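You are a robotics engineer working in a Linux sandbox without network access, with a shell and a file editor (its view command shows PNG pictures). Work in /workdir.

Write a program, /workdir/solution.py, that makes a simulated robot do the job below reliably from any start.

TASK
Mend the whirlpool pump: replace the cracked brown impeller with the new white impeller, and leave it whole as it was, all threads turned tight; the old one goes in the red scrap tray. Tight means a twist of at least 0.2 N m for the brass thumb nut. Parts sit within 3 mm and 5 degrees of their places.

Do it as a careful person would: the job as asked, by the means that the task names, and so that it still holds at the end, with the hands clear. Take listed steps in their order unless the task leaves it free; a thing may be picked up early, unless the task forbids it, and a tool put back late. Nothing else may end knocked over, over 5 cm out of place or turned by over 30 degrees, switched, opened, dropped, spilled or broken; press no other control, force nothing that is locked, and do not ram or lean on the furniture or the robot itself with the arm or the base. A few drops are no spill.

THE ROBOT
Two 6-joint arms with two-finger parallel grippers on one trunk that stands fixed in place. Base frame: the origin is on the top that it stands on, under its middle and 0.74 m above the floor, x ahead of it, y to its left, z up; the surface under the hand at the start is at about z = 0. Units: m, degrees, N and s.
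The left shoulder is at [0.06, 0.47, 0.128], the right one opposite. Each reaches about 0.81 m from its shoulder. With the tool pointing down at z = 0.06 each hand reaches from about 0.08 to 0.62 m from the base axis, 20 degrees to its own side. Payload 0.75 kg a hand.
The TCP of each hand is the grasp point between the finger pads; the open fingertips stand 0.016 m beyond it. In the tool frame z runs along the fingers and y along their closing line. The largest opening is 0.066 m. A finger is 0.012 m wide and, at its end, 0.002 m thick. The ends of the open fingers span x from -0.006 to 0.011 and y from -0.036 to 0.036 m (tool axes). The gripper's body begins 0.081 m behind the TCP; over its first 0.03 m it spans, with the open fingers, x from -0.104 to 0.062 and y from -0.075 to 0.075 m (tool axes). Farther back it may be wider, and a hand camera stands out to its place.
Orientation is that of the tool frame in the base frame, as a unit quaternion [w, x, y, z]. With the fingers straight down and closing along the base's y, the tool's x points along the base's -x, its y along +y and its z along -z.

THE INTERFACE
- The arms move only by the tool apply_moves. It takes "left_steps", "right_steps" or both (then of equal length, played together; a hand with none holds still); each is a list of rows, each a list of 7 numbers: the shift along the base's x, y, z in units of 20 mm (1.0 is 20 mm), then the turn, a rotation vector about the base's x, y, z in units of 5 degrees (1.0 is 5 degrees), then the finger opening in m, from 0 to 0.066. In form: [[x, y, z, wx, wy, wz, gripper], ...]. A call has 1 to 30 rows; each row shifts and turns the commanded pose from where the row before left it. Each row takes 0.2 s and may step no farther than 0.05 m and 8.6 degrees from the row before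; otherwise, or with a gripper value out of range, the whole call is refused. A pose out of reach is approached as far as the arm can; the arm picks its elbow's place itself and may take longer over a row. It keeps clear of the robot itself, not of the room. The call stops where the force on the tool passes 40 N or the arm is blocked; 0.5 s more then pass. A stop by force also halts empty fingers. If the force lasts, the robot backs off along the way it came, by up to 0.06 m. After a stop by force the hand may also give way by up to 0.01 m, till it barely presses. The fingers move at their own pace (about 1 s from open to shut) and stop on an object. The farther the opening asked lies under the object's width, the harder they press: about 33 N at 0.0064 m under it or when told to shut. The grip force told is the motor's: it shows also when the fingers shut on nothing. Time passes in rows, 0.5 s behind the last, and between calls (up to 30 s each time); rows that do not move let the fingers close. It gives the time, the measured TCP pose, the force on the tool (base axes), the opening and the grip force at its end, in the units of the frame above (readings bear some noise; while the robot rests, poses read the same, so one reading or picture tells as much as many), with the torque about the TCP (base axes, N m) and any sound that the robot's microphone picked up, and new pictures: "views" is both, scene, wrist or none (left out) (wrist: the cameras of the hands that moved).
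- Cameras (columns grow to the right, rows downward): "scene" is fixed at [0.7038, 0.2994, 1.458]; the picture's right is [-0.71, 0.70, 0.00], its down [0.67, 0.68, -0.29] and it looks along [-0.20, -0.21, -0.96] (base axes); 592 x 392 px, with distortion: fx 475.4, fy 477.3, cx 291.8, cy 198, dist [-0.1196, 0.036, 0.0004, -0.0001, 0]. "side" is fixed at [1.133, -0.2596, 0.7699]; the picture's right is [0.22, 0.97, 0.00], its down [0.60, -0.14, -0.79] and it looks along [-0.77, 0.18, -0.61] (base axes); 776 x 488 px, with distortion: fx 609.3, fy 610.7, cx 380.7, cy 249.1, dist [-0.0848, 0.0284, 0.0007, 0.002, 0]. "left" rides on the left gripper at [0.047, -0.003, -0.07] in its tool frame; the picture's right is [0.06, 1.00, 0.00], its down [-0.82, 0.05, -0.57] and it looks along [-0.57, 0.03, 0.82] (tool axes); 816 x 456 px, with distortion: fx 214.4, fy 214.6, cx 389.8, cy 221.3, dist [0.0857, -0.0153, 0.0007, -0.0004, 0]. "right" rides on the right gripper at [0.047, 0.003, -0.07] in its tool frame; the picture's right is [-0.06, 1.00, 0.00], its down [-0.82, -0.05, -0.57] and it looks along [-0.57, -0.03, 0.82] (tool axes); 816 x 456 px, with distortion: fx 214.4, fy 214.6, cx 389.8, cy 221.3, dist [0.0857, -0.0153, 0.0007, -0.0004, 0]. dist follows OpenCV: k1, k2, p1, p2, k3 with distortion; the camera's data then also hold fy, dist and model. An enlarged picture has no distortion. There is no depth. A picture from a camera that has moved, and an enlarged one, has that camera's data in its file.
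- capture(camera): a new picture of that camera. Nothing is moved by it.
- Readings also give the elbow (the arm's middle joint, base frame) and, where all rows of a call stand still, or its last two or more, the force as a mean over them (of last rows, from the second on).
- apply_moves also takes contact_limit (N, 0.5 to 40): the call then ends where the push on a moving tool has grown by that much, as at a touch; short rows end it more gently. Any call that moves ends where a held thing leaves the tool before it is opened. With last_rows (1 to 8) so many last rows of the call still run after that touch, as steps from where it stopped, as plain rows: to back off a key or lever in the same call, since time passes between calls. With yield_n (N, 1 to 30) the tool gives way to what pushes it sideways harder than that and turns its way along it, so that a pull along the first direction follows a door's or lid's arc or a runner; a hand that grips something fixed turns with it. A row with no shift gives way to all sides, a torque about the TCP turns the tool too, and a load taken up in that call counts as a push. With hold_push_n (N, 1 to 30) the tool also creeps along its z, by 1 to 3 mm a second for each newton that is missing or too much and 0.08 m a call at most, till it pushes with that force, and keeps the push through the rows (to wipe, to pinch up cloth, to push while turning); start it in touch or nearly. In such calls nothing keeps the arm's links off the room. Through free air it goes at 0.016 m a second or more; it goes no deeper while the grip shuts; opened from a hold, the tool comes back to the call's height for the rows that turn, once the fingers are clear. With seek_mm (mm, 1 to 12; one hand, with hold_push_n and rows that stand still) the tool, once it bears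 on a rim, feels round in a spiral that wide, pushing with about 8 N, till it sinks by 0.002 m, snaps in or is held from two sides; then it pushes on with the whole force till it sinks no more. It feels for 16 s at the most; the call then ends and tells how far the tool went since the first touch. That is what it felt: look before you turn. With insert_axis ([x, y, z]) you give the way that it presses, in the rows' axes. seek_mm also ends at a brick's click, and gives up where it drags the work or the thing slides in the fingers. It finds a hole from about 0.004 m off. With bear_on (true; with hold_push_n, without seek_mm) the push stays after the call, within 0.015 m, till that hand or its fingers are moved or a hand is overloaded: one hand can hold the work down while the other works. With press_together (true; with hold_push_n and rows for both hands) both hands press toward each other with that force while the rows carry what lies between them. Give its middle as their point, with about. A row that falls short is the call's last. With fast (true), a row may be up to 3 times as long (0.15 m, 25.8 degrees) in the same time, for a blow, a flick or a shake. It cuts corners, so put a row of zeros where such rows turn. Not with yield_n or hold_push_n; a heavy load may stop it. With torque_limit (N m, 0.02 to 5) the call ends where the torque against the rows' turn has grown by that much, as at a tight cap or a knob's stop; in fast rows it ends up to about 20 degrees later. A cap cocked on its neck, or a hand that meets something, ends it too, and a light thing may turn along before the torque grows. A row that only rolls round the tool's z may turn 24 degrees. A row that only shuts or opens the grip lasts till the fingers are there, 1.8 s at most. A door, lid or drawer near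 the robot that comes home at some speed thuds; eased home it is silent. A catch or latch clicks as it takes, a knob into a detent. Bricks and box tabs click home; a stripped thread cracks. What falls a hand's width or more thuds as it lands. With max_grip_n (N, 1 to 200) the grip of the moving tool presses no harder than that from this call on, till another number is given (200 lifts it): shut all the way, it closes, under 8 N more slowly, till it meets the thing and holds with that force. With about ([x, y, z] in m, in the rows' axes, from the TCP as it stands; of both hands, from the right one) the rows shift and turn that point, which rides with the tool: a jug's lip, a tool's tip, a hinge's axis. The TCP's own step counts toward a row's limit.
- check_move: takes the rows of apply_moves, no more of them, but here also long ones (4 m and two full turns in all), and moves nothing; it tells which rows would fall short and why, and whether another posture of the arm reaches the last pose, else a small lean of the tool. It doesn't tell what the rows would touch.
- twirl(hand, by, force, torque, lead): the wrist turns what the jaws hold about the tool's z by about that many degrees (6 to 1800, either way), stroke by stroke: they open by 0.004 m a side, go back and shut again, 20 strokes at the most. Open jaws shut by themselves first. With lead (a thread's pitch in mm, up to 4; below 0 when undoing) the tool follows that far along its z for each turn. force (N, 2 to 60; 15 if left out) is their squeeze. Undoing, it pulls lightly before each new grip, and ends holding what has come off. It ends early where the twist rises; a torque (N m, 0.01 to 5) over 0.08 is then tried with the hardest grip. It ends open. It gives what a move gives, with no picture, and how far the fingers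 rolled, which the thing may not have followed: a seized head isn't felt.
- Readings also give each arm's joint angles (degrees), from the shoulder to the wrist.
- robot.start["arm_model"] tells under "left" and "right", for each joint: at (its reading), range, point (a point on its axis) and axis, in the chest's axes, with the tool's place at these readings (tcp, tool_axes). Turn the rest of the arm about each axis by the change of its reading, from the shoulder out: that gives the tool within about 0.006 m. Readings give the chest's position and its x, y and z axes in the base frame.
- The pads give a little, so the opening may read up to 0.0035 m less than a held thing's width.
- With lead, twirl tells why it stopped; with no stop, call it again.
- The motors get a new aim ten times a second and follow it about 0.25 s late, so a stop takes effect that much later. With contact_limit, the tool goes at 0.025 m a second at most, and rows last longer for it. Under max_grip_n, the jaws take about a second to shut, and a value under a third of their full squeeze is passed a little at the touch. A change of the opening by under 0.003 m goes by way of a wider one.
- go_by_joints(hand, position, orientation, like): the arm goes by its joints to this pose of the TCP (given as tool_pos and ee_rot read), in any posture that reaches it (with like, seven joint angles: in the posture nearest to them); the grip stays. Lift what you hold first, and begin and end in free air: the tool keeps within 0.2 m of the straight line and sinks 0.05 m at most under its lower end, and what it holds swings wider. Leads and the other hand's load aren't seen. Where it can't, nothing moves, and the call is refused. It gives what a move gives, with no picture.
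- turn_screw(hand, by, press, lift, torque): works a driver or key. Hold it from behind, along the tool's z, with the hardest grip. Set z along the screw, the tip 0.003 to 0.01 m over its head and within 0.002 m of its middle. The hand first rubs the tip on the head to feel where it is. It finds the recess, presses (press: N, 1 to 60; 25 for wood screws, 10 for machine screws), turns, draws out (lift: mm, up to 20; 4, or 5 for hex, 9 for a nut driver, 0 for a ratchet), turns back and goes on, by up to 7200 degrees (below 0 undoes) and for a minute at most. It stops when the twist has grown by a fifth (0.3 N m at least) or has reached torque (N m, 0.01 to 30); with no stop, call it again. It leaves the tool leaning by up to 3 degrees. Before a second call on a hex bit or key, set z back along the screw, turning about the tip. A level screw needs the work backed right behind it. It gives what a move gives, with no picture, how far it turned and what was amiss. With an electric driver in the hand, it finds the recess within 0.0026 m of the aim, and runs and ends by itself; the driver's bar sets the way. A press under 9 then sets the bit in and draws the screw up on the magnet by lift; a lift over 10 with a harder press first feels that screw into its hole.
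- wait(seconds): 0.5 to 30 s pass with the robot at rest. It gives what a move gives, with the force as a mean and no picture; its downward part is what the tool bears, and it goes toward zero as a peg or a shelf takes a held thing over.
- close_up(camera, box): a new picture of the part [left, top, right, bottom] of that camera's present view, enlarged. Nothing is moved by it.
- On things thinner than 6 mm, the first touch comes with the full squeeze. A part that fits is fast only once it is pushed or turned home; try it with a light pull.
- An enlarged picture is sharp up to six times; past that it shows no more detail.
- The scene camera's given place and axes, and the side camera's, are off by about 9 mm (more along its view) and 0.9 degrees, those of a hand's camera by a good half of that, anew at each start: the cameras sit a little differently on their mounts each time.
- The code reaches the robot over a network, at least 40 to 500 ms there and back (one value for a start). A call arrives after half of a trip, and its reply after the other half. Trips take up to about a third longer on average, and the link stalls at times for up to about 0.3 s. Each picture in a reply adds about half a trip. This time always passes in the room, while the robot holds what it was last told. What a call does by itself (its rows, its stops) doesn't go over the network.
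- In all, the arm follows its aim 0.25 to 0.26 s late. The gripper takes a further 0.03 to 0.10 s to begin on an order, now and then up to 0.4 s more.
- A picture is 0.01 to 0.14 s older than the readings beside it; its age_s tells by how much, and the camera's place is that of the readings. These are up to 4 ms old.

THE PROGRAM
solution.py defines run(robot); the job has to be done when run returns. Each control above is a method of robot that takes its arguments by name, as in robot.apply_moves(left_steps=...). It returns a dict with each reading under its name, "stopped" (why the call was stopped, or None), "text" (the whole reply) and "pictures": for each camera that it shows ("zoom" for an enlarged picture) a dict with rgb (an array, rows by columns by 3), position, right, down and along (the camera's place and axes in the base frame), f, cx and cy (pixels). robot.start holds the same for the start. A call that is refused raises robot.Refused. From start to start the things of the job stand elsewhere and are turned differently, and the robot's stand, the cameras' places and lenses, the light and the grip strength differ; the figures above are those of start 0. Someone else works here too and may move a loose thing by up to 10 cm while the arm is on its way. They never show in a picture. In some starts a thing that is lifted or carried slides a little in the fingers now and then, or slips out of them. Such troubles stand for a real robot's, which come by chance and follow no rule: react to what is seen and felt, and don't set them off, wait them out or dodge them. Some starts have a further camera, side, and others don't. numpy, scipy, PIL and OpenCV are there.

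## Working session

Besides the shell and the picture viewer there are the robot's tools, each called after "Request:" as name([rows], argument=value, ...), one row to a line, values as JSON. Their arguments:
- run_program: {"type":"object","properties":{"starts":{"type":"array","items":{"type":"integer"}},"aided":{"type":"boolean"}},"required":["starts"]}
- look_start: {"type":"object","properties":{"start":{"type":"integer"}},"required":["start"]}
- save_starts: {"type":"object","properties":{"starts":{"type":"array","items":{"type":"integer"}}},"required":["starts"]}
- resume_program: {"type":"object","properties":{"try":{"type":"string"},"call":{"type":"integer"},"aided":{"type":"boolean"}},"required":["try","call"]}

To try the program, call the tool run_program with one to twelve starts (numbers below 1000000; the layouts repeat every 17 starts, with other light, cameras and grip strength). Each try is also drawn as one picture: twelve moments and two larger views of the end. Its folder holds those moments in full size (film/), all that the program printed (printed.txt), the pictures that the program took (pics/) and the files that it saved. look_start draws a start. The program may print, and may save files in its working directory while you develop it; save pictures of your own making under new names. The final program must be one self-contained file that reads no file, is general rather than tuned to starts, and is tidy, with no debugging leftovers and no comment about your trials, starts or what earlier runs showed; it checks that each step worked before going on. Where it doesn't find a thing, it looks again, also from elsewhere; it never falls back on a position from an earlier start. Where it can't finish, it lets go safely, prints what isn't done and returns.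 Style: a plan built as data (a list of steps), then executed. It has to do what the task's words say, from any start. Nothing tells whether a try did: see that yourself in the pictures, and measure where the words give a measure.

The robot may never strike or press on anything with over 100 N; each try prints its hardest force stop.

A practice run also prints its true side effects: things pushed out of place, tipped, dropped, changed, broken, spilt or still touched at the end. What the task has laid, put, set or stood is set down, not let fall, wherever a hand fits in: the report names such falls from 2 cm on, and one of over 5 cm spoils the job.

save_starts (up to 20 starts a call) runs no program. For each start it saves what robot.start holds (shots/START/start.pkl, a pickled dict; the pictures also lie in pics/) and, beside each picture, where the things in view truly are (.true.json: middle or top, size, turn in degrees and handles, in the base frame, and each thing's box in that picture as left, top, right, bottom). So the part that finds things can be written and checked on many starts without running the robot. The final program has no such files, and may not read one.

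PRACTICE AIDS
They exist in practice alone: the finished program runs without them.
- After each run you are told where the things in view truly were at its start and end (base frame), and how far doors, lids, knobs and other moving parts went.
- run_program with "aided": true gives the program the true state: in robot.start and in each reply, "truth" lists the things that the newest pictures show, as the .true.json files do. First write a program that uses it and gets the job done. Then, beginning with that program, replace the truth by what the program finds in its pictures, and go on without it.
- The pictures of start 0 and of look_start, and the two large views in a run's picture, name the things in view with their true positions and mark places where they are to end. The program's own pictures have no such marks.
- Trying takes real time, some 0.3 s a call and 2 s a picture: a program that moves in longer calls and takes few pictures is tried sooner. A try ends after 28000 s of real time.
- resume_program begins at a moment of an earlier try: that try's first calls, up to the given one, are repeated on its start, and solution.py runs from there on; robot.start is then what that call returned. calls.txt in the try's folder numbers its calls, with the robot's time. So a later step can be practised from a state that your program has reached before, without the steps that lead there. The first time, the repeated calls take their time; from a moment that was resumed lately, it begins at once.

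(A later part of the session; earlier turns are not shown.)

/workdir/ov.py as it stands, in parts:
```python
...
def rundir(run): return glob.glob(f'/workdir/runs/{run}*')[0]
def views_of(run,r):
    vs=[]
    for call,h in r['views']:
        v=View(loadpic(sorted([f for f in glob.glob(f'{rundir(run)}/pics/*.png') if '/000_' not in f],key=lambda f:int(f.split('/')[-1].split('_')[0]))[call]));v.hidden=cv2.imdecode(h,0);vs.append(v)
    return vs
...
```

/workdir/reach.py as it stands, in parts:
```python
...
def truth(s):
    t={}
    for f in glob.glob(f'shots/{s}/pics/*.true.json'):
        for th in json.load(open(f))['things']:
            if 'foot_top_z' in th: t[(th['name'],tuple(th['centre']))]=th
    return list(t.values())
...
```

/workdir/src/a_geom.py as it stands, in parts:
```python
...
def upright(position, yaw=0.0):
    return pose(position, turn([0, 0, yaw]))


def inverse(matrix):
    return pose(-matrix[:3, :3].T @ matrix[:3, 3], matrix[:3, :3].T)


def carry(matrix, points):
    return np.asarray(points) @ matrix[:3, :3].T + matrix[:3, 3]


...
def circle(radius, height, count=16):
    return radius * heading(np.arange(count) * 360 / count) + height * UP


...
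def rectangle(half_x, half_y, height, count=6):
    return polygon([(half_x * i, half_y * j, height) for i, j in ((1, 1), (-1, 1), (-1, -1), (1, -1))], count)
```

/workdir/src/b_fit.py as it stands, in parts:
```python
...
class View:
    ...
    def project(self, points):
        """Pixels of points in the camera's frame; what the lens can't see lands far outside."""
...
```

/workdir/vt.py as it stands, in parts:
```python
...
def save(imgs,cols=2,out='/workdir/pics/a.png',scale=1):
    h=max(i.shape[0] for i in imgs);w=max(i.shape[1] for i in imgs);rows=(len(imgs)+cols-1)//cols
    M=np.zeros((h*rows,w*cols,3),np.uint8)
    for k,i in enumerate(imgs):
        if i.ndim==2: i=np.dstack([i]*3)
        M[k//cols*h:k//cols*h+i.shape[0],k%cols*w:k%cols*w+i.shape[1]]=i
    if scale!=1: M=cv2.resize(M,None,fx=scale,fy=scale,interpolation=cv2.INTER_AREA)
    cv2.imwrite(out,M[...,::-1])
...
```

```bash
cd /workdir && cat src/h_plan.py exp/dev.py exp/x2.py exp/x1.py; cat fake.py; cat t24.py; cat ed.py mk.sh full.sh brief.sh ov.py
```

```text
# ---------------------------------------------------------------- the plan

PLAN = [
    ("find the things on the table", Job.survey),
    ("look the pump over", Job.overlook),
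    ("map the table", Job.survey),
    *[(f"unscrew {nut} and lay it aside", Job.lay_aside, nut) for nut in NUTS],
    ("lift the cover off and lay it aside", Job.lay_aside, LID),
    ("pull the brown impeller off and put it in the red tray", Job.scrap, OLD),
    ("push the white impeller onto the shaft", Job.fit_impeller, NEW),
    ("put the cover back", Job.fit_cover, LID),
    *[(f"screw {nut} on tight", Job.screw_on, nut) for nut in NUTS],
    ("take the hands away", Job.withdraw),
]
ATTEMPTS = 6


def attempt(job, action, *arguments):
    """Takes one action; tells whether it worked, and prints why if it didn't."""
    try:
        action(job, *arguments)
    except (Trouble, job.robot.Refused) as trouble:
        print(f"  {trouble}")
        return False
    return True


def run(robot):
    job = Job(robot)
    for number, (title, action, *arguments) in enumerate(PLAN):
        print(title)
        for _ in range(ATTEMPTS):
            if attempt(job, action, *arguments):
                break
            attempt(job, Job.recover)
        else:
            attempt(job, Job.give_up)
            print("Not done:", "; ".join(step[0] for step in PLAN[number:]))
            return
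    print("The pump is mended.")


# ---- development logging (not part of the final program)
import pickle,time
np.set_printoptions(precision=4,suppress=True,linewidth=200)
REC=[];LOG=[];NOW={'p':0,'t':0,'n':0,'depth':0}
def mm(v): return ' '.join(f'{x*1000:.1f}' for x in v)
def ps(at): return f"[{mm(at[:3,3])}] y{yaw_of(at):.1f} ax({np.degrees(np.arcsin(at[0,2])):.1f},{np.degrees(np.arcsin(at[1,2])):.1f})"+(' DOWN' if at[2,2]<0 else '')
def say(*a): LOG.append(f"{NOW['n']:4d} {NOW['t']:6.1f} "+' '*NOW['depth']+' '.join(map(str,a)))
class Proxy:
    def __init__(s,robot): s.r=robot;s.start=robot.start;s.Refused=robot.Refused
    def __getattr__(s,k):
        f=getattr(s.r,k)
        def g(**kw):
            NOW['n']+=1;r=f(**kw);NOW['t']=r.get('time_s',NOW['t'])
            for p in (r.get('pictures') or {}).values(): p['call']=NOW['p'];NOW['p']+=1
            if k=='capture' and r.get('truth'):
                T=[f"{t['name'].split()[-1][:4]} {mm(t['centre']).replace('.0','')} y{t['yaw']:.0f} t{t['tilt']:.0f}" for t in r['truth'] if 'yaw' in t and 'tilt' in t]
                new=[t for t in T if t not in NOW.setdefault('T',[])];NOW['T']=(NOW['T']+new)[-14:]
                if new: say('TRUTH',' | '.join(new))
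            return r
        return g
_vi=View.__init__
def vi(s,p): _vi(s,p);s.call=p.get('call')
View.__init__=vi
_note=Arm.note
def note(a,r):
    _note(a,r);a.fresh=True
Arm.note=note
_send=Arm.send
def send(a,moves,*k):
    try: return _send(a,moves,*k)
    finally:
        r=a.reply;_,y,l=grip_of(a.tool);h=[x for x in r['text'].split('\n') if 'heard' in x]
        say(f">{a.side[0]} {len(moves)} p[{mm(a.read[:3,3])}] y{y:.0f} l{l:.0f} lag[{mm((a.read-a.aim)[:3,3])}] {turn_vector(a.read@inverse(a.aim)).round(1)} w{a.width*1000:.1f} g{r[a.side+'_grasp_force']:.0f} F{r[a.side+'_force']} T{a.torque:.2f}",(r['stopped'] or '')[:90],*h)
Arm.send=send
def plain(shape): return [('L',b.profile,b.place,b.facets,b.arc) if isinstance(b,Lathe) else ('R',b.ends,b.count,b.sign) for b in shape]
def tag(shape): return 'nut' if shape is NUT else 'imp' if shape is IMPELLER else 'cov' if shape is COVER else f'pump{len(shape)}'
_fit=Arm.fit
def fit(a,views,shape,guess,slack):
    at,share=_fit(a,views,shape,guess,slack)
    REC.append(dict(n=NOW['n'],tag=tag(shape),views=[(v.call,cv2.imencode('.png',v.hidden)[1]) for v in views],shape=plain(shape),camera=a.camera,guess=guess,slack=slack,at=at,share=share,tool=a.tool,width=a.width))
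    say(f"#{len(REC)-1} {tag(shape)} {share:.2f} {ps(at)}");return at,share
Arm.fit=fit
_sp=search_pattern
def search_pattern(view,camera,pattern,*a):
    r=_sp(view,camera,pattern,*a);say('pattern',pattern[0][1],len(pattern),f'{r[0]:.2f}',ps(r[1]));return r
def show(x):
    if isinstance(x,Part): return x.name[4:]
    if isinstance(x,Arm): return x.side
    if isinstance(x,np.ndarray): return ps(x) if x.shape==(4,4) else ''
    if isinstance(x,(float,np.floating)): return f'{x:.4g}'
    if isinstance(x,(list,tuple)): return '('+' '.join(show(y) for y in x[:5])+')'
    return str(x) if isinstance(x,(int,str,bool,np.bool_)) else ''
def spy(cls,name,enter=True,result=False):
    f=getattr(cls,name)
    def g(s,*a,**k):
        if enter: say(name.upper(),*[show(x) for x in a if not isinstance(x,(list,tuple))]);NOW['depth']+=1
        try: r=f(s,*a,**k)
        except Trouble as e:
            if not hasattr(e,'said'): e.said=1;say('!!TROUBLE',e);print(f"   (call {NOW['n']}, t {NOW['t']})")
            raise
        finally: NOW['depth']-=enter
        if result and r is not None: say('=',name,show(r))
        return r
    setattr(cls,name,g)
for n in 'survey overlook lay_aside scrap fit_impeller fit_cover screw_on withdraw pick preview inspect see_tray set_aside put_down slip_on align check_seat set_round unscrew tighten recover give_up locate let_go'.split():
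    if hasattr(Job,n): spy(Job,n)
for n in ('see_pump','recentre'): spy(Job,n,False,True)
for n in ('stance','best_grip'): spy(Room,n,False,True)
spy(Strokes,'draw_tight',True,True);spy(Strokes,'loosen');spy(Strokes,'run_home',True,True);spy(Job,'changes',True,False);spy(Arm,'calibrate',False,True)
_lv=Arm.level
def lv(a,at):
    r=_lv(a,at);say('twist',turn_vector(a.twist).round(1));return r
Arm.level=lv
_run=run
def run(robot):
    t=time.time()
    try: _run(Proxy(robot))
    finally:
        open('log.txt','w').write('\n'.join(LOG)+'\n');pickle.dump(REC,open('rec.pkl','wb'));print('sim',NOW['t'],'real',round(time.time()-t),'cpu',round(time.process_time()))

# ---- experiment: in some starts a nut is let go above the pump
MODE={}
_pick=Job.pick
def pick(job,part,goals):
    _pick(job,part,goals)
    if MODE['drop'] and part.shape is NUT:
        out=unit((part.at-job.room.pump)[:3,3]*[1,1,0]);sh=[0.012,0.006,0] if MODE['drop']==1 else 0.022*out
        MODE['drop']=0;arm=job.laden;arm.follow([shifted(arm.tool,sh)]);arm.load=None;part.lost=True;arm.send([0.04]);raise Trouble('let go on purpose')
Job.pick=pick
_run2=run
def run(robot):
    key=tuple(robot.start['left_tool_pos']);MODE['drop']=DROPS.get(key,0);print(key,MODE);_run2(robot)
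DROPS={(0.3005, 0.4697, 0.325): 1, (0.2712, 0.0987, 0.3019): 2}

# ---- experiment: the hardest nut off and on again; in some starts it is let go above the pump
MODE={}
def far(job):
    if 'far' not in MODE:
        reach=lambda n:min(norm((job.parts[n].at[:3,3]-a.shoulder)[:2]) for a in job.arms)
        MODE['far']=(min if MODE['drop'] else max)(NUTS,key=reach)
    return MODE['far']
PLAN=PLAN[:3]+[('off',lambda job:job.lay_aside(far(job))),('on',lambda job:job.screw_on(far(job))),PLAN[-1]]
_pick=Job.pick
def pick(job,part,goals):
    _pick(job,part,goals)
    if MODE['drop']>MODE.get('dropped',0):
        MODE['dropped']=MODE.get('dropped',0)+1;arm=job.laden;arm.follow([shifted(arm.tool,[0.012,0.006,0])]);arm.load=None;part.lost=True;arm.send([0.04]);raise Trouble('let go on purpose')
Job.pick=pick
_run2=run
def run(robot):
    key=tuple(robot.start['left_tool_pos']);MODE['drop']=DROPS.get(key,0);print(key,MODE);_run2(robot)
DROPS={(0.3005, 0.4697, 0.325): 2, (0.2712, 0.0987, 0.3019): 1}
# offline stand-in for the robot: perfect vision, crude contacts; checks logic, row limits and planning
from vt2 import *
import vt,time,sys,io,contextlib
exec(open('/workdir/reach.py').read().split("if __name__")[0])
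G=vt.__dict__
from vt import *
def scenefile(n):
    for d in sorted(glob.glob('runs/011_start*')+[d for d in glob.glob('runs/*_start*') if int(d[5:8])>=17]):
        f=[f for f in sorted(glob.glob(d+'/pics/0*_scene.png')) if '000_' not in f]
        if f and int(d.split('start')[1])%17==n: return f[0]
    return f'shots/{n}/pics/000_scene.png'
class Refused(Exception): pass
class Fake:
    Refused=Refused
    def __init__(s,n,seed=0,move=False):
        s.start=pickle.load(open(f'shots/{n}/start.pkl','rb'));s.n=n;s.t=0;s.rng=np.random.default_rng(seed)
        T=truth(n);g=lambda k:[t for t in T if k in t['name']]
        U=lambda t,z:upright([*t['centre'][:2],z],t['yaw'])
        s.pump=U(g('motor')[0],DECK);s.leaf=U(g('leaflet')[0],0);w=g('white')[0];s.white=U(w,w['centre'][2]-.016)
        s.scene=View(loadpic(scenefile(n)))
        s.tray=U(g('red')[0],0) if g('red') else SP(s.scene,s.scene.pose,TRAY_COLOURS,np.array([.25,0,0]),.6,.02,np.arange(0,180,20))[1]
        s.parts=pump_parts()
        for p in s.parts.values(): p.at=s.pump@p.seat if p.on_pump is not None else s.white
        s.cmd={h:toolpose(s.start,h) for h in('left','right')};s.w={h:.066 for h in s.cmd};s.held={h:None for h in s.cmd};s.act=dict(s.cmd);s.tq=0;s.calls=0;s.pics=0;s.note=[]
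    def stud(s,p):
        return p.shape is NUT and min(norm((s.pump@k-p.at)[:2,3]) for k in STUDS)<.003 and .13<p.at[2,3]<DECK+.0211
    def reply(s,h,stopped=None,text=''):
        r={'time_s':s.t,'stopped':stopped,'text':text}
        for k in s.cmd:
            x,y,z,w=Rotation.from_matrix(s.act[k][:3,:3]).as_quat()
            r.update({k+'_tool_pos':s.act[k][:3,3].tolist(),k+'_ee_rot':[w,x,y,z],k+'_width':s.w[k],k+'_joint angles':[0]*7,k+'_force':[0,0,(s.act[k][2,3]-s.cmd[k][2,3])*2000],k+'_wrist_torque':[0,0,s.tq]})
        return r
    def apply_moves(s,left_steps=None,right_steps=None,max_grip_n=None):
        h='left' if left_steps else 'right';rows=left_steps or right_steps;assert 1<=len(rows)<=30;s.calls+=1;s.t+=.9;arm=[a for a in s.job.arms if a.side==h][0]
        for r in rows:
            d,w=np.array(r[:3])*.02,np.array(r[3:6])*5;c=s.cmd[h];s.t+=.2
            assert norm(d)<=.05 and 0<=r[6]<=.066 and (norm(w)<=8.6 or(norm(w)<=24 and norm(d)<1e-6 and norm(np.cross(w,c[:3,2]))<1e-3)),r
            s.cmd[h]=c=pose(c[:3,3]+d,turn(w)@c[:3,:3]);s.act[h]=c.copy()
            if np.isinf(arm.strain(c)): s.note.append(f'strain@{s.t:.0f}{h[0]}{np.round([*grip_of(c)[0],*grip_of(c)[1:]],2).tolist()}') if not s.note or not s.note[-1].startswith('strain') else 0
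            g=s.job.room.clearance(arm,c,r[6],None,False) if 0 else 0
            if r[6]>.03:
                s.w[h]=r[6];s.held[h]=None;s.tq=0
            elif not s.held[h]:
                s.t+=.6;p=min(s.parts.values(),key=lambda p:norm(p.middle-grip_of(c)[0]))
                if norm(p.middle-grip_of(c)[0])<.012: s.held[h]=[p,inverse(c)@p.at];s.w[h]=p.width
                else: s.w[h]=0
            if s.held[h]:
                p,g=s.held[h];at=c@g
                if s.stud(p):
                    dy=wrap(yaw_of(at)-yaw_of(p.at));z=p.at[2,3]-DECK
                    if z<NUT_LOOSE-1e-5 or (abs(dy)>1 and z<NUT_LOOSE+1e-5):
                        z=min(z+dy/360*MM*.96,NUT_LOOSE);p.at=upright([*p.at[:2,3],DECK+max(z,NUT_TIGHT)],yaw_of(at))
                        if z<NUT_TIGHT:
                            s.tq=min(s.tq+abs(dy)*.1,.15 if max_grip_n<100 else .6)
                        continue
                r_=norm((at-s.pump)[:2,3]);low=0 if r_>.1 else DECK+(NUT_LOOSE if p.shape is NUT else p.seat[2,3])
                up=max(0,low-at[2,3]);s.act[h]=shifted(c,UP*up);p.at=s.act[h]@g
        return s.reply(h)
    def go_by_joints(s,hand,position,orientation,like):
        w,x,y,z=orientation;n=pose(position,Rotation.from_quat([x,y,z,w]).as_matrix());assert norm(turn_vector(n@inverse(s.cmd[hand])))<3,turn_vector(n@inverse(s.cmd[hand]))
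        s.cmd[hand]=s.act[hand]=n;return s.reply(hand)
    def capture(s,camera):
        s.pics+=1;return {'pictures':{'scene':loadpic(scenefile(s.n))}}
SP=G['search_pattern']
def sp(view,camera,pattern,middle,*a):
    return 1.0,(F.leaf if pattern is LEAFLET_COLOURS else F.tray if pattern is TRAY_COLOURS else F.parts[NEW].at if pattern is IMPELLER_COLOURS else upright(F.pump[:3,3])).copy()
def fit(arm,views,shape,guess,slack):
    if shape is NUT or shape is IMPELLER or shape is COVER:
        p=min([p for p in F.parts.values() if p.shape is shape],key=lambda p:norm((p.at-guess)[:3,3]))
        if norm((p.at-guess)[:3,3])>.03: return guess,.1
        per=p.period or .01;d=yaw_of(inverse(p.at)@guess)
        return p.at@upright((0,0,0),round(d/per)*per),.8
    return F.pump.copy(),.8
def look(arm,point=None,radius=0): F.pics+=1+(point is not None);F.t+=.6;return [None]
def cal(arm): arm.calibrated=True;return 1
G['search_pattern']=sp;Arm.fit=fit;Arm.find=lambda arm,v,shape,gs,span,sl,keep=4:fit(arm,v,shape,gs[len(gs)//2],sl);Arm.look=look;Arm.mask=lambda*a:None;Arm.calibrate=cal
init=Job.__init__
def ji(self,robot): init(self,robot);robot.job=self
Job.__init__=ji
def spy(cls,name,fmt):
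    f=getattr(cls,name)
    def g(self,*a,**k):
        r=f(self,*a,**k);m=fmt(self,a,r)
        if m: F.note.append(m)
        return r
    setattr(cls,name,g)
spy(Room,'stance',lambda s,a,r:f"T{r[0].side[0]}{grip_of(r[1])[2]:.0f}/{r[3]-r[2]:.0f}")
spy(Room,'best_grip',lambda s,a,r:f"G{a[0].name[4:7]}:{r[0].side[0]}{grip_of(r[1])[2]:.0f},{wrap(grip_of(r[1])[1]-bearing(a[0].middle-r[0].shoulder)):.0f}" if r else 'Gnone')
spy(Job,'put_down',lambda s,a,r:f"P({a[0].tool[0,3]:.2f},{a[0].tool[1,3]:.2f})")
def rt(s,a,r):
    g=s.clearance(a[0],shifted(np.array(r),-.012*UP),a[0].opening,laden=a[0].load is not None).min()
    return f'gap{g*1000:.0f}' if g<.005 and s.floor==0 else ''
spy(Room,'route',rt)
if __name__=='__main__':
  for n in map(int,sys.argv[1:]) if sys.argv[1:] else range(17):
    F=Fake(n);t=time.time();out=io.StringIO()
    try:
        with contextlib.redirect_stdout(out): G['run'](F)
    finally: print(n,f'{F.t:.0f}s calls {F.calls} pics {F.pics} cpu {time.time()-t:.0f}',' '.join(F.note),[l for l in out.getvalue().split('\n') if l.startswith(('  ','Not'))][:8],flush=True)
from ov import *
import time
ims=[];part=pump_parts()[NUTS[0]]
for run,i,spot in (('021_start3',23,[.26,-.115,.138]),('021_start6',23,[.13,-.135,.138]),('021_start6',25,[.13,-.135,.138])):
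    R=pickle.load(open(rundir(run)+'/rec.pkl','rb'));r=R[i];vs=views_of(run,r)[::-1];cam=r['camera'];t=time.time()
    score,at=search_pattern(vs[0],cam,NUT_COLOURS,np.array(spot),.13,.006,[0]);print(score,at[:3,3],time.time()-t)
    gs=[shifted(rest,at[:3,3]+UP*z*MM) for rest in part.rests() for z in (-10,5)];base=inverse(cam);sl=np.array(part.slack(10,12),float)
    a=find_shape(vs,NUT,base@np.array(gs),base,.02,sl,3,16);a,sh,n=fit_shape(vs,NUT,a,sl);w=cam@a
    print(sh,n,carry(w,UP*.019),tilt_of(w),bearing(w[:3,2]),time.time()-t);ims.append(cv2.resize(draw(vs[1],NUT,a),(816,456)))
save(ims,2)
def sub(f,a,b):
    s=open(f).read();assert s.count(a)==1,(f,a,s.count(a));open(f,'w').write(s.replace(a,b))
def cut(f,a,b,new):
    "replace from marker a up to (not including) marker b (None: end of file)"
    s=open(f).read();assert s.count(a)==1,(f,a,s.count(a));i=s.index(a);j=len(s) if b is None else s.index(b,i+1);open(f,'w').write(s[:i]+new+s[j:])
#!/bin/bash
cd /workdir; cat src/[a-h]_*.py "$@" > solution.py; python3 -m py_compile solution.py
#!/bin/bash
awk -v a=${2:-0} -v b=${3:-99999} '$1>=a && $1<=b' runs/$1/log.txt | grep -v "twist" | sed 's/  */ /g' | cut -c1-${4:-170}
#!/bin/bash
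# brief.sh RUN from to : log without sends/twists
awk -v a=${2:-0} -v b=${3:-99999} '$1>=a && $1<=b' runs/$1/log.txt | grep -v "^ *[0-9]* *[0-9.]* *\(>\|twist\|TRUTH\|#\|pattern\)" | cut -c1-110
# overlays of recorded fits: python3 ov.py RUN idx idx ...  (idx or idx.z for the zoom)
from vt2 import *
from vt import *
def unplain(p): return [Lathe(*b[1:]) if b[0]=='L' else Ridge(*(b[1]/MM),b[2],b[3]) for b in p]
def rundir(run): return glob.glob(f'/workdir/runs/{run}*')[0]
def views_of(run,r):
    vs=[]
    for call,h in r['views']:
        v=View(loadpic(sorted([f for f in glob.glob(f'{rundir(run)}/pics/*.png') if '/000_' not in f],key=lambda f:int(f.split('/')[-1].split('_')[0]))[call]));v.hidden=cv2.imdecode(h,0);vs.append(v)
    return vs
if __name__=='__main__':
    run=sys.argv[1];R=pickle.load(open(rundir(run)+'/rec.pkl','rb'));ims=[]
    for a in sys.argv[2:]:
        r=R[int(a.split('.')[0])];v=views_of(run,r)[-1 if '.' in a else 0]
        im=draw(v,unplain(r['shape']),inverse(r['camera'])@r['at']);im=cv2.resize(im,(816,456));cv2.putText(im,f"{a} {r['tag']} {r['share']:.2f}",(5,22),0,.7,(255,255,0),2);ims.append(im)
    save(ims,2 if len(ims)>1 else 1)
```

```bash
cd /workdir && ls; ls runs; ls shots; cat reach.py | head -40
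```

```text
__pycache__
bak
brief.sh
ed.py
exp
fake.py
full.sh
g0.pkl
lay.py
mk.sh
mont.py
ov.py
pics
reach.py
runs
sc.py
shots
solution.py
src
start0
t1.py
t10.py
t11.py
t12.py
t13.py
t14.py
t15.py
t16.py
t17.py
t18.py
t19.py
t2.py
t20.py
t21.py
t22.py
t23.py
t24.py
t3.py
t4.py
t5.py
t6.py
t7.py
t8.py
t9.py
vt.py
vt2.py
002_start0
003_start0
004_start0
005_start0
006_start0
007_start0
008_start0
009_start0
010_start0
011_start17
011_start18
011_start19
011_start20
011_start21
011_start22
011_start23
011_start24
011_start25
011_start26
011_start27
011_start28
012_start0
013_start0
014_start0
015_start0
016_start0
017_start12
017_start13
017_start14
017_start15
018_start0
018_start14
018_start5
018_start6
019_start0
019_start14
019_start5
020_start0
020_start14
020_start5
020_start6
021_start0
021_start3
021_start5
021_start6
022_start0
022_start14
022_start3
022_start6
0
1
10
11
12
13
14
15
16
2
3
4
5
6
7
8
9
import json,glob,pickle,numpy as np,sys
def truth(s):
    t={}
    for f in glob.glob(f'shots/{s}/pics/*.true.json'):
        for th in json.load(open(f))['things']:
            if 'foot_top_z' in th: t[(th['name'],tuple(th['centre']))]=th
    return list(t.values())
if __name__=='__main__':
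  for s in range(17):
    st=pickle.load(open(f'shots/{s}/start.pkl','rb'))
    am=st['arm_model']
    sh={h:np.array(am[h]['point'][1])+st['chest position'] for h in am}
    o=[]
    for th in sorted(truth(s),key=lambda t:t['name']):
        if th['name'].split()[0] in('brass','new','red') or 'motor' in th['name']:
            d=[np.linalg.norm(np.array(th['centre'][:2])-sh[h][:2]) for h in('left','right')]
            o.append(f"{th['name'][:3]} {d[0]:.3f}/{d[1]:.3f}")
    print(s,sh['left'].round(3),' '.join(o))
```

```bash
cd /workdir && cat vt.py vt2.py; for r in 021_start3 021_start6 022_start3 022_start6; do echo == $r; grep -n "TRUTH\|#2[0-9] \|TROUBLE\|INSPECT\|pattern brass\|best_grip" runs/$r/log.txt | sed 's/  */ /g' | awk 'NR>8' | cut -c1-260 | head -40; done
```

```text
# offline helpers
import pickle,glob,json,sys
exec(open('/workdir/src/a_geom.py').read()); exec(open('/workdir/src/b_fit.py').read())
np.set_printoptions(precision=3,suppress=True,linewidth=200)
def draw(view,shape,at,screens=(),scale=1,img=None):
    rows=outline(shape,inverse(at)[:3,3])
    px,nm,seen=trace(view,rows,at)
    if img is None:
        img=view.rgb.copy(); img[view.hidden>0]=img[view.hidden>0]//2+np.array([0,0,90],np.uint8)
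        img=cv2.resize(img,None,fx=scale,fy=scale,interpolation=cv2.INTER_CUBIC)
    if seen.sum()<1: return img
    g,w=match_edges(view,px[seen],nm[seen],rows[seen,9],1.0)
    for p,gg,ww in zip(px[seen],g,w):
        c=(0,255,0) if (ww>0.17 and abs(gg)<1) else (255,0,255)
        cv2.circle(img,tuple((((p+0.5)*scale-0.5)*16).round().astype(int)),16,c,-1,cv2.LINE_AA,4)
    return img
def save(imgs,cols=2,out='/workdir/pics/a.png',scale=1):
    h=max(i.shape[0] for i in imgs);w=max(i.shape[1] for i in imgs);rows=(len(imgs)+cols-1)//cols
    M=np.zeros((h*rows,w*cols,3),np.uint8)
    for k,i in enumerate(imgs):
        if i.ndim==2: i=np.dstack([i]*3)
        M[k//cols*h:k//cols*h+i.shape[0],k%cols*w:k%cols*w+i.shape[1]]=i
    if scale!=1: M=cv2.resize(M,None,fx=scale,fy=scale,interpolation=cv2.INTER_AREA)
    cv2.imwrite(out,M[...,::-1])
def pic(r): return list(r['pics'].values())[0]
from PIL import Image
def loadpic(path):
    d=json.load(open(path.replace('.png','.json')));d['rgb']=np.array(Image.open(path).convert('RGB'));return d
def toolpose(r,h):
    q=r[h+'_ee_rot'];return pose(r[h+'_tool_pos'],Rotation.from_quat([q[1],q[2],q[3],q[0]]).as_matrix())
def bundle(groups,P,free,reaches=(6,4,3,2,1.5,1,1),psig=3.0):
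    """groups: dicts(items=[(view,fn)],at,slack[,guess]); returns P"""
    P=dict(P);P00=dict(P);ng=len(groups);nf=len(free)
    for g in groups: g.setdefault('guess',g['at']);g['st']=g.get('st',None)
    for reach in reaches:
        H=np.zeros((6*ng+nf,)*2);b=np.zeros(6*ng+nf);tot=[]
        for k,g in enumerate(groups):
            at=g['at'];eye=inverse(at)[:3,3];idx=list(range(6*k,6*k+6))+list(range(6*ng,6*ng+nf));sc=[]
            piv=np.mean([x.middle for x in g['items'][0][1](P)],0)
            for v,fn in g['items']:
                rows=outline(fn(P),eye);px,nm,seen=trace(v,rows,at)
                if seen.sum()<5: continue
                px,nm=px[seen],nm[seen];gap,w=match_edges(v,px,nm,rows[seen,9],reach)
                J=[np.sum((v.project(carry(nudge(at,0.01*e,piv),rows[seen,:3]))-px)*nm,1)/0.01 for e in np.eye(6)]
                for f in free:
                    r2=np.vstack([x.edges(eye) for x in fn({**P,f:P[f]+0.001})])
                    J.append(np.sum((v.project(carry(at,r2[seen,:3]))-px)*nm,1)/0.001 if len(r2)==len(rows) else np.zeros(len(px)))
                J=np.column_stack(J);W=0.15*w/reach**2/(1+(gap/reach)**2)**2
                H[np.ix_(idx,idx)]+=J.T@(W[:,None]*J);b[idx]+=J.T@(W*gap)
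                sc.append(np.minimum(w/.35,1)*np.exp(-.5*(gap/reach)**2))
            g['share']=np.concatenate(sc).mean() if sc else 0;g['piv']=piv
            d=inverse(g['guess'])@at;st=np.r_[(carry(d,piv)-piv)/MM,turn_vector(d)];g['st']=st
            s=np.array(g['slack'],float)**-2;i6=idx[:6];H[i6,i6]+=s;b[i6]-=s*st
        for j,f in enumerate(free): H[6*ng+j,6*ng+j]+=psig**-2;b[6*ng+j]-=(P[f]-P00[f])*psig**-2
        x=np.linalg.solve(H,b)
        for k,g in enumerate(groups): g['at']=nudge(g['at'],x[6*k:6*k+6],g['piv'])
        for j,f in enumerate(free): P[f]+=x[6*ng+j]
    sd=np.sqrt(np.diag(np.linalg.inv(H)))[6*ng:]
    print(' '.join(f'{f}={P[f]:.2f}({s:.2f})' for f,s in zip(free,sd)))
    return P
def loadsrc(*names):
    for n in names: exec(open(f'/workdir/src/{n}.py').read(),globals())
loadsrc('c_shapes','d_arm')
def unview(d):
    v=View(dict(rgb=cv2.imdecode(d['rgb'],1),f=d['focal'][0],fy=d['focal'][1],cx=d['centre'][0],cy=d['centre'][1],dist=d['dist'],right=d['pose'][:3,0],down=d['pose'][:3,1],along=d['pose'][:3,2],position=d['pose'][:3,3]))
    v.hidden=cv2.imdecode(d['hidden'],0);return v
def loadrec(run): return pickle.load(open(glob.glob(f'/workdir/runs/{run}*/rec.pkl')[0],'rb'))
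def camof(r): return pose(r['read'][:3,3],r['twist']@r['read'][:3,:3])@r['mount']
from vt import *
loadsrc('e_room','f_eyes','g_job','h_plan')
== 021_start3
78: 57 147.4 TRUTH moto 242 -46 81 y-170 t0 | nut 256 -122 165 y-34 t0
84: 62 158.9 TRUTH cove 242 -45 167 y-170 t0 | impe 475 -101 16 y38 t0 | nut 256 -123 166 y-73 t0
90: 67 170.3 TRUTH nut 256 -122 166 y-111 t0 | nut 309 -6 160 y-170 t0 | nut 165 -32 160 y-170 t0
96: 70 174.1 = best_grip (right [0.0 0.0 7.0] y0.0 ax(0.0,0.0) DOWN)
98: 72 183.5 TRUTH impe 242 -46 155 y-170 t0 | tray 66 158 15 y151 t0 | leaf 435 -459 133 y129 t0
104: 74 188.3 TRUTH tray 516 -248 7 y135 t0
112: 83 194.9 TRUTH nut 255 -124 176 y-111 t0
113: 84 194.9 #20 nut 0.91 [255.0 -120.9 158.4] y61.1 ax(0.1,-0.5)
114: 84 194.9 #21 pump11 0.85 [241.3 -42.9 136.2] y-169.7 ax(0.2,-0.4)
120: 87 199.4 !!TROUBLE let go on purpose
127: 89 202.2 INSPECT first nut 
129: 91 205.2 TRUTH nut 283 -103 148 y-61 t90
130: 91 205.2 #22 nut 0.67 [263.2 -93.5 160.0] y1.0 ax(31.1,-58.8)
131: 93 205.2 #23 nut 0.60 [263.4 -93.7 163.1] y-0.3 ax(29.7,-60.3) DOWN
135: 95 219.4 INSPECT first nut 
137: 97 224.9 #24 nut 0.33 [47.4 -611.2 9.9] y-2.1 ax(-47.4,42.1)
138: 97 224.9 INSPECT first nut 
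140: 99 232.2 #25 nut 0.96 [32.1 -620.5 8.1] y4.4 ax(43.9,44.2)
141: 101 232.2 #26 nut 0.92 [30.1 -616.8 7.9] y4.5 ax(43.7,44.3)
142: 101 232.2 = best_grip (right [-1.1 -3.3 6.1] y-109.0 ax(9.4,28.2) DOWN)
144: 104 242.1 #27 nut 0.22 [6.4 -652.9 -2.7] y4.8 ax(43.6,44.7)
145: 104 242.1 !!TROUBLE the first nut is not where it should be
155: 108 252.9 INSPECT first nut 
157: 110 259.1 #28 nut 0.44 [64.3 -598.3 14.1] y5.0 ax(-44.7,-45.3)
158: 110 259.1 INSPECT first nut 
160: 112 266.1 #29 nut 0.52 [-52.8 -547.6 9.9] y8.8 ax(0.2,84.6)
162: 114 266.1 INSPECT first nut 
166: 118 276.1 = best_grip (right [3.2 3.2 5.4] y45.3 ax(-26.9,-27.2) DOWN)
168: 120 298.1 TRUTH cove 309 -642 -243 y-135 t0 | tray 309 -642 -251 y135 t0
170: 121 298.1 !!TROUBLE the first nut is not where it should be
177: 123 302.5 INSPECT first nut 
179: 125 309.3 TRUTH moto 242 -46 81 y-170 t0
181: 126 309.3 TRUTH cove 242 -45 167 y-170 t0
186: 129 320.3 TRUTH impe 475 -101 16 y38 t0
187: 129 320.3 INSPECT first nut 
191: 133 326.4 INSPECT first nut 
195: 137 333.6 INSPECT first nut 
199: 141 341.7 INSPECT first nut 
203: 145 349.1 INSPECT first nut 
207: 149 356.2 INSPECT first nut 
== 021_start6
75: 55 131.5 TRUTH moto 177 -76 81 y140 t0 | nut 127 -136 165 y-89 t0
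81: 60 142.0 TRUTH cove 178 -76 167 y140 t0 | impe 424 -154 16 y90 t0 | nut 127 -136 166 y-128 t0
87: 65 152.6 TRUTH nut 127 -136 166 y-168 t0 | nut 251 -104 160 y140 t0 | nut 139 -9 160 y140 t0
93: 68 156.0 = best_grip (right [0.0 0.0 7.0] y0.0 ax(0.0,0.0) DOWN)
95: 70 165.5 TRUTH impe 177 -76 155 y140 t0 | tray 85 121 15 y130 t0 | leaf 395 -428 133 y130 t0
104: 76 173.2 TRUTH tray 523 -248 7 y132 t0
110: 82 177.3 TRUTH nut 127 -138 176 y-171 t2
111: 83 177.3 #20 nut 0.74 [119.7 -138.2 161.2] y80.1 ax(0.1,-0.0)
112: 83 177.3 #21 pump11 0.86 [167.4 -74.3 139.1] y142.0 ax(0.4,0.2)
118: 86 181.1 !!TROUBLE let go on purpose
125: 88 184.1 INSPECT first nut 
127: 90 186.9 TRUTH nut 164 -143 146 y-128 t77
128: 90 186.9 #22 nut 0.79 [140.3 -135.7 159.0] y-3.5 ax(64.5,-23.7)
129: 92 186.9 #23 nut 0.69 [140.7 -135.3 153.8] y-3.9 ax(63.5,-24.1)
130: 92 186.9 !!TROUBLE no arm can take the first nut
137: 94 196.7 INSPECT first nut 
139: 96 199.8 #24 nut 0.79 [141.2 -135.6 155.7] y-3.9 ax(64.4,-24.1)
140: 98 199.8 #25 nut 0.74 [141.4 -134.2 152.6] y-4.6 ax(63.6,-24.9)
141: 98 199.8 !!TROUBLE no arm can take the first nut
148: 100 209.8 INSPECT first nut 
150: 102 212.5 #26 nut 0.76 [140.9 -136.0 158.9] y-3.3 ax(65.1,-23.5)
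151: 104 212.5 #27 nut 0.69 [142.2 -134.8 153.8] y-4.4 ax(61.9,-24.5)
152: 104 212.5 !!TROUBLE no arm can take the first nut
159: 106 221.4 INSPECT first nut 
161: 108 224.1 #28 nut 0.78 [141.5 -135.3 154.3] y-4.1 ax(64.2,-24.4)
162: 110 224.1 #29 nut 0.75 [141.7 -134.0 151.7] y-4.7 ax(63.5,-25.0)
163: 110 224.1 !!TROUBLE no arm can take the first nut
170: 112 234.0 INSPECT first nut 
174: 116 236.7 !!TROUBLE no arm can take the first nut
== 022_start3
75: 54 141.8 TRUTH moto 242 -46 81 y-170 t0 | nut 256 -122 165 y2 t0
81: 59 153.8 TRUTH cove 242 -45 167 y-170 t0 | impe 475 -101 16 y38 t0 | nut 256 -122 166 y-36 t0
87: 64 165.8 TRUTH nut 256 -123 166 y-69 t0 | nut 309 -6 160 y-170 t0 | nut 165 -32 160 y-170 t0
94: 68 171.8 = best_grip (right [0.0 0.0 7.0] y0.0 ax(-0.0,0.0) DOWN)
96: 71 182.5 TRUTH impe 242 -46 155 y-170 t0 | tray 66 158 15 y151 t0 | leaf 435 -459 133 y129 t0
102: 73 187.3 TRUTH tray 516 -248 7 y135 t0
110: 82 194.1 TRUTH nut 256 -124 177 y-71 t3
112: 83 194.1 #20 pump11 0.84 [241.2 -43.2 135.6] y-169.7 ax(-0.0,0.5)
123: 88 202.3 INSPECT first nut 
125: 90 206.2 TRUTH nut 246 -157 11 y71 t77
126: 90 206.2 pattern brass 2 0.94 [245.7 -161.9 139.2] y0.0 ax(0.0,0.0)
127: 92 206.2 #21 nut 0.46 [248.9 -169.3 136.8] y-0.0 ax(-10.0,78.2)
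131: 94 217.5 INSPECT first nut 
133: 96 225.0 pattern brass 2 1.00 [254.0 -155.3 0.0] y0.0 ax(0.0,0.0)
134: 98 225.0 #22 nut 0.51 [225.7 -154.6 4.1] y-1.1 ax(79.6,-1.4)
135: 98 225.0 !!TROUBLE no arm can take the first nut
141: 100 231.6 INSPECT first nut 
143: 102 234.4 pattern brass 2 1.00 [255.6 -154.5 0.0] y0.0 ax(0.0,0.0)
144: 104 234.4 #23 nut 0.77 [226.7 -150.0 7.0] y8.3 ax(74.8,-9.6)
145: 104 234.4 !!TROUBLE no arm can take the first nut
151: 106 240.6 INSPECT first nut 
153: 108 243.5 pattern brass 2 0.94 [234.7 -167.0 139.2] y0.0 ax(0.0,0.0)
154: 110 243.5 #24 nut 0.50 [239.1 -173.3 139.2] y-0.0 ax(-9.9,77.5)
158: 112 254.0 INSPECT first nut 
160: 114 261.4 pattern brass 2 1.00 [254.3 -155.6 0.0] y0.0 ax(0.0,0.0)
161: 116 261.4 #25 nut 0.52 [264.4 -148.0 5.1] y-1.5 ax(-72.5,1.7)
162: 116 261.4 !!TROUBLE no arm can take the first nut
168: 118 267.7 INSPECT first nut 
170: 120 270.4 pattern brass 2 0.88 [246.1 -165.5 139.2] y0.0 ax(0.0,0.0)
171: 122 270.4 #26 nut 0.53 [249.6 -171.0 134.0] y-0.1 ax(-9.9,77.6)
172: 122 270.4 = best_grip (right [0.3 1.2 6.9] y75.6 ax(-2.5,-9.7) DOWN)
174: 125 282.8 #27 nut 0.47 [248.8 -170.7 120.4] y0.4 ax(-10.3,76.9)
175: 125 282.8 !!TROUBLE the first nut is not where it should be
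181: 127 287.8 INSPECT first nut 
183: 129 291.3 pattern brass 2 1.00 [255.3 -155.5 0.0] y0.0 ax(0.0,0.0)
184: 131 291.3 #28 nut 0.57 [227.1 -153.4 1.5] y-5.3 ax(75.7,-6.4)
185: 131 291.3 !!TROUBLE no arm can take the first nut
== 022_start6
73: 53 128.3 TRUTH moto 177 -76 81 y140 t0 | nut 127 -136 165 y-89 t0
79: 58 139.0 TRUTH cove 178 -76 167 y140 t0 | impe 424 -154 16 y90 t0 | nut 127 -136 166 y-127 t0
85: 63 149.5 TRUTH nut 127 -136 166 y-165 t0 | nut 251 -104 160 y140 t0 | nut 139 -9 160 y140 t0
92: 67 154.3 = best_grip (right [0.0 0.0 7.0] y0.0 ax(0.0,0.0) DOWN)
94: 69 162.3 TRUTH impe 177 -76 155 y140 t0 | tray 85 121 15 y130 t0 | leaf 395 -428 133 y130 t0
102: 74 168.5 TRUTH tray 523 -248 7 y132 t0
108: 80 172.3 TRUTH nut 127 -138 177 y-165 t2
110: 81 172.3 #20 pump11 0.87 [167.2 -74.4 139.3] y142.2 ax(0.8,0.3)
121: 86 178.7 INSPECT first nut 
123: 88 181.2 TRUTH nut 253 -216 19 y46 t180
124: 88 181.2 pattern brass 2 0.81 [207.0 -194.1 143.3] y0.0 ax(0.0,0.0)
125: 90 181.2 #21 nut 0.42 [213.7 -202.2 158.3] y0.7 ax(-18.5,13.4)
129: 92 192.8 INSPECT first nut 
131: 94 199.8 pattern brass 2 1.00 [248.8 -219.1 0.0] y0.0 ax(0.0,0.0)
132: 96 199.8 #22 nut 0.83 [248.7 -213.8 39.6] y-118.8 ax(-0.3,0.4) DOWN
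133: 96 199.8 !!TROUBLE no arm can take the first nut
139: 98 205.8 INSPECT first nut 
141: 100 208.8 pattern brass 2 1.00 [245.6 -219.3 0.0] y0.0 ax(0.0,0.0)
142: 102 208.8 #23 nut 0.83 [248.9 -214.2 40.1] y-119.1 ax(-0.2,0.4) DOWN
143: 102 208.8 !!TROUBLE no arm can take the first nut
149: 104 214.8 INSPECT first nut 
151: 106 218.2 pattern brass 2 1.00 [246.3 -219.9 0.0] y0.0 ax(0.0,0.0)
152: 108 218.2 #24 nut 0.82 [249.0 -214.3 39.7] y-75.1 ax(-0.4,0.3) DOWN
153: 108 218.2 !!TROUBLE no arm can take the first nut
159: 110 223.7 INSPECT first nut 
161: 112 227.4 pattern brass 2 1.00 [247.2 -219.6 0.0] y0.0 ax(0.0,0.0)
162: 114 227.4 #25 nut 0.82 [249.0 -214.1 39.7] y-81.3 ax(-0.4,0.3) DOWN
163: 114 227.4 !!TROUBLE no arm can take the first nut
169: 116 233.0 INSPECT first nut 
171: 118 236.3 pattern brass 2 1.00 [246.9 -220.1 0.0] y0.0 ax(0.0,0.0)
172: 120 236.3 #26 nut 0.83 [249.0 -214.4 39.7] y-72.5 ax(-0.4,0.3) DOWN
173: 120 236.3 !!TROUBLE no arm can take the first nut
```

```bash
cd /workdir && python3 -c "
from reach import *
for t in truth(0): print(t)
"
```

```text
{'name': 'pump motor', 'centre': [0.295, 0.034, 0.081], 'size': [0.188, 0.188, 0.161], 'yaw': 119.0, 'tilt': 0, 'foot_top_z': [0.0, 0.161], 'box': [200, 14, 410, 226]}
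{'name': 'pump cover', 'centre': [0.295, 0.034, 0.167], 'size': [0.171, 0.183, 0.064], 'yaw': 119.0, 'tilt': 0, 'foot_top_z': [0.135, 0.199], 'box': [231, 52, 391, 235]}
{'name': 'new white impeller', 'centre': [0.561, -0.096, 0.016], 'size': [0.08, 0.078, 0.032], 'yaw': -178.0, 'tilt': 0, 'foot_top_z': [0.0, 0.032], 'box': [285, 240, 304, 263]}
{'name': 'brass thumb nut', 'centre': [0.227, -0.004, 0.16], 'size': [0.027, 0.026, 0.038], 'yaw': 119.0, 'tilt': 0, 'foot_top_z': [0.141, 0.179], 'box': [190, 46, 254, 96]}
{'name': 'brass thumb nut', 'centre': [0.354, -0.017, 0.16], 'size': [0.027, 0.026, 0.038], 'yaw': 119.0, 'tilt': 0, 'foot_top_z': [0.141, 0.179]}
{'name': 'brass thumb nut', 'centre': [0.283, 0.111, 0.16], 'size': [0.027, 0.026, 0.038], 'yaw': 119.0, 'tilt': 0, 'foot_top_z': [0.141, 0.179], 'box': [361, 145, 390, 180]}
{'name': 'cracked brown impeller', 'centre': [0.295, 0.034, 0.155], 'size': [0.08, 0.078, 0.032], 'yaw': 119.0, 'tilt': 0, 'foot_top_z': [0.139, 0.171], 'box': [277, 157, 300, 174]}
{'name': 'red scrap tray', 'centre': [0.098, 0.16, 0.015], 'size': [0.16, 0.14, 0.03], 'yaw': 150.0, 'tilt': 0, 'foot_top_z': [0.0, 0.03], 'box': [359, -19, 493, 58]}
{'name': 'pump leaflet', 'centre': [0.378, -0.398, 0.133], 'size': [0.42, 0.193, 0.265], 'yaw': 140.0, 'tilt': 0, 'foot_top_z': [0.0, 0.265], 'box': [-57, -25, 175, 224]}
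{'name': 'green spares tray', 'centre': [0.516, -0.248, 0.007], 'size': [0.16, 0.14, 0.013], 'yaw': 135.0, 'tilt': 0, 'foot_top_z': [0.0, 0.013], 'box': [168, 185, 240, 268]}
```

```bash
cd /workdir && export OMP_NUM_THREADS=1 && cat > t25.py <<'E'
from ov import *
ims=[]
for run,i,pump in (('022_start3',22,upright([.2415,-.044,0],-170)),('022_start6',22,upright([.170,-.075,0],142))):
    R=pickle.load(open(rundir(run)+'/rec.pkl','rb'));r=R[i];vs=views_of(run,r);cam=r['camera']
    im=vs[0].rgb.copy()
    for h,z in ((.088,.015),(.088,0),(.094,.015)):
        px=vs[0].project(carry(inverse(cam)@pump,rectangle(h,h,z,8)))
        for p in px: cv2.circle(im,tuple(p.round().astype(int)),1,(0,255,0) if h<.09 else (255,0,255),-1)
    ims+=[im,cv2.resize(vs[1].rgb,(816,456))]
save(ims,2)
E
python3 t25.py
```

```text
(no output)
```

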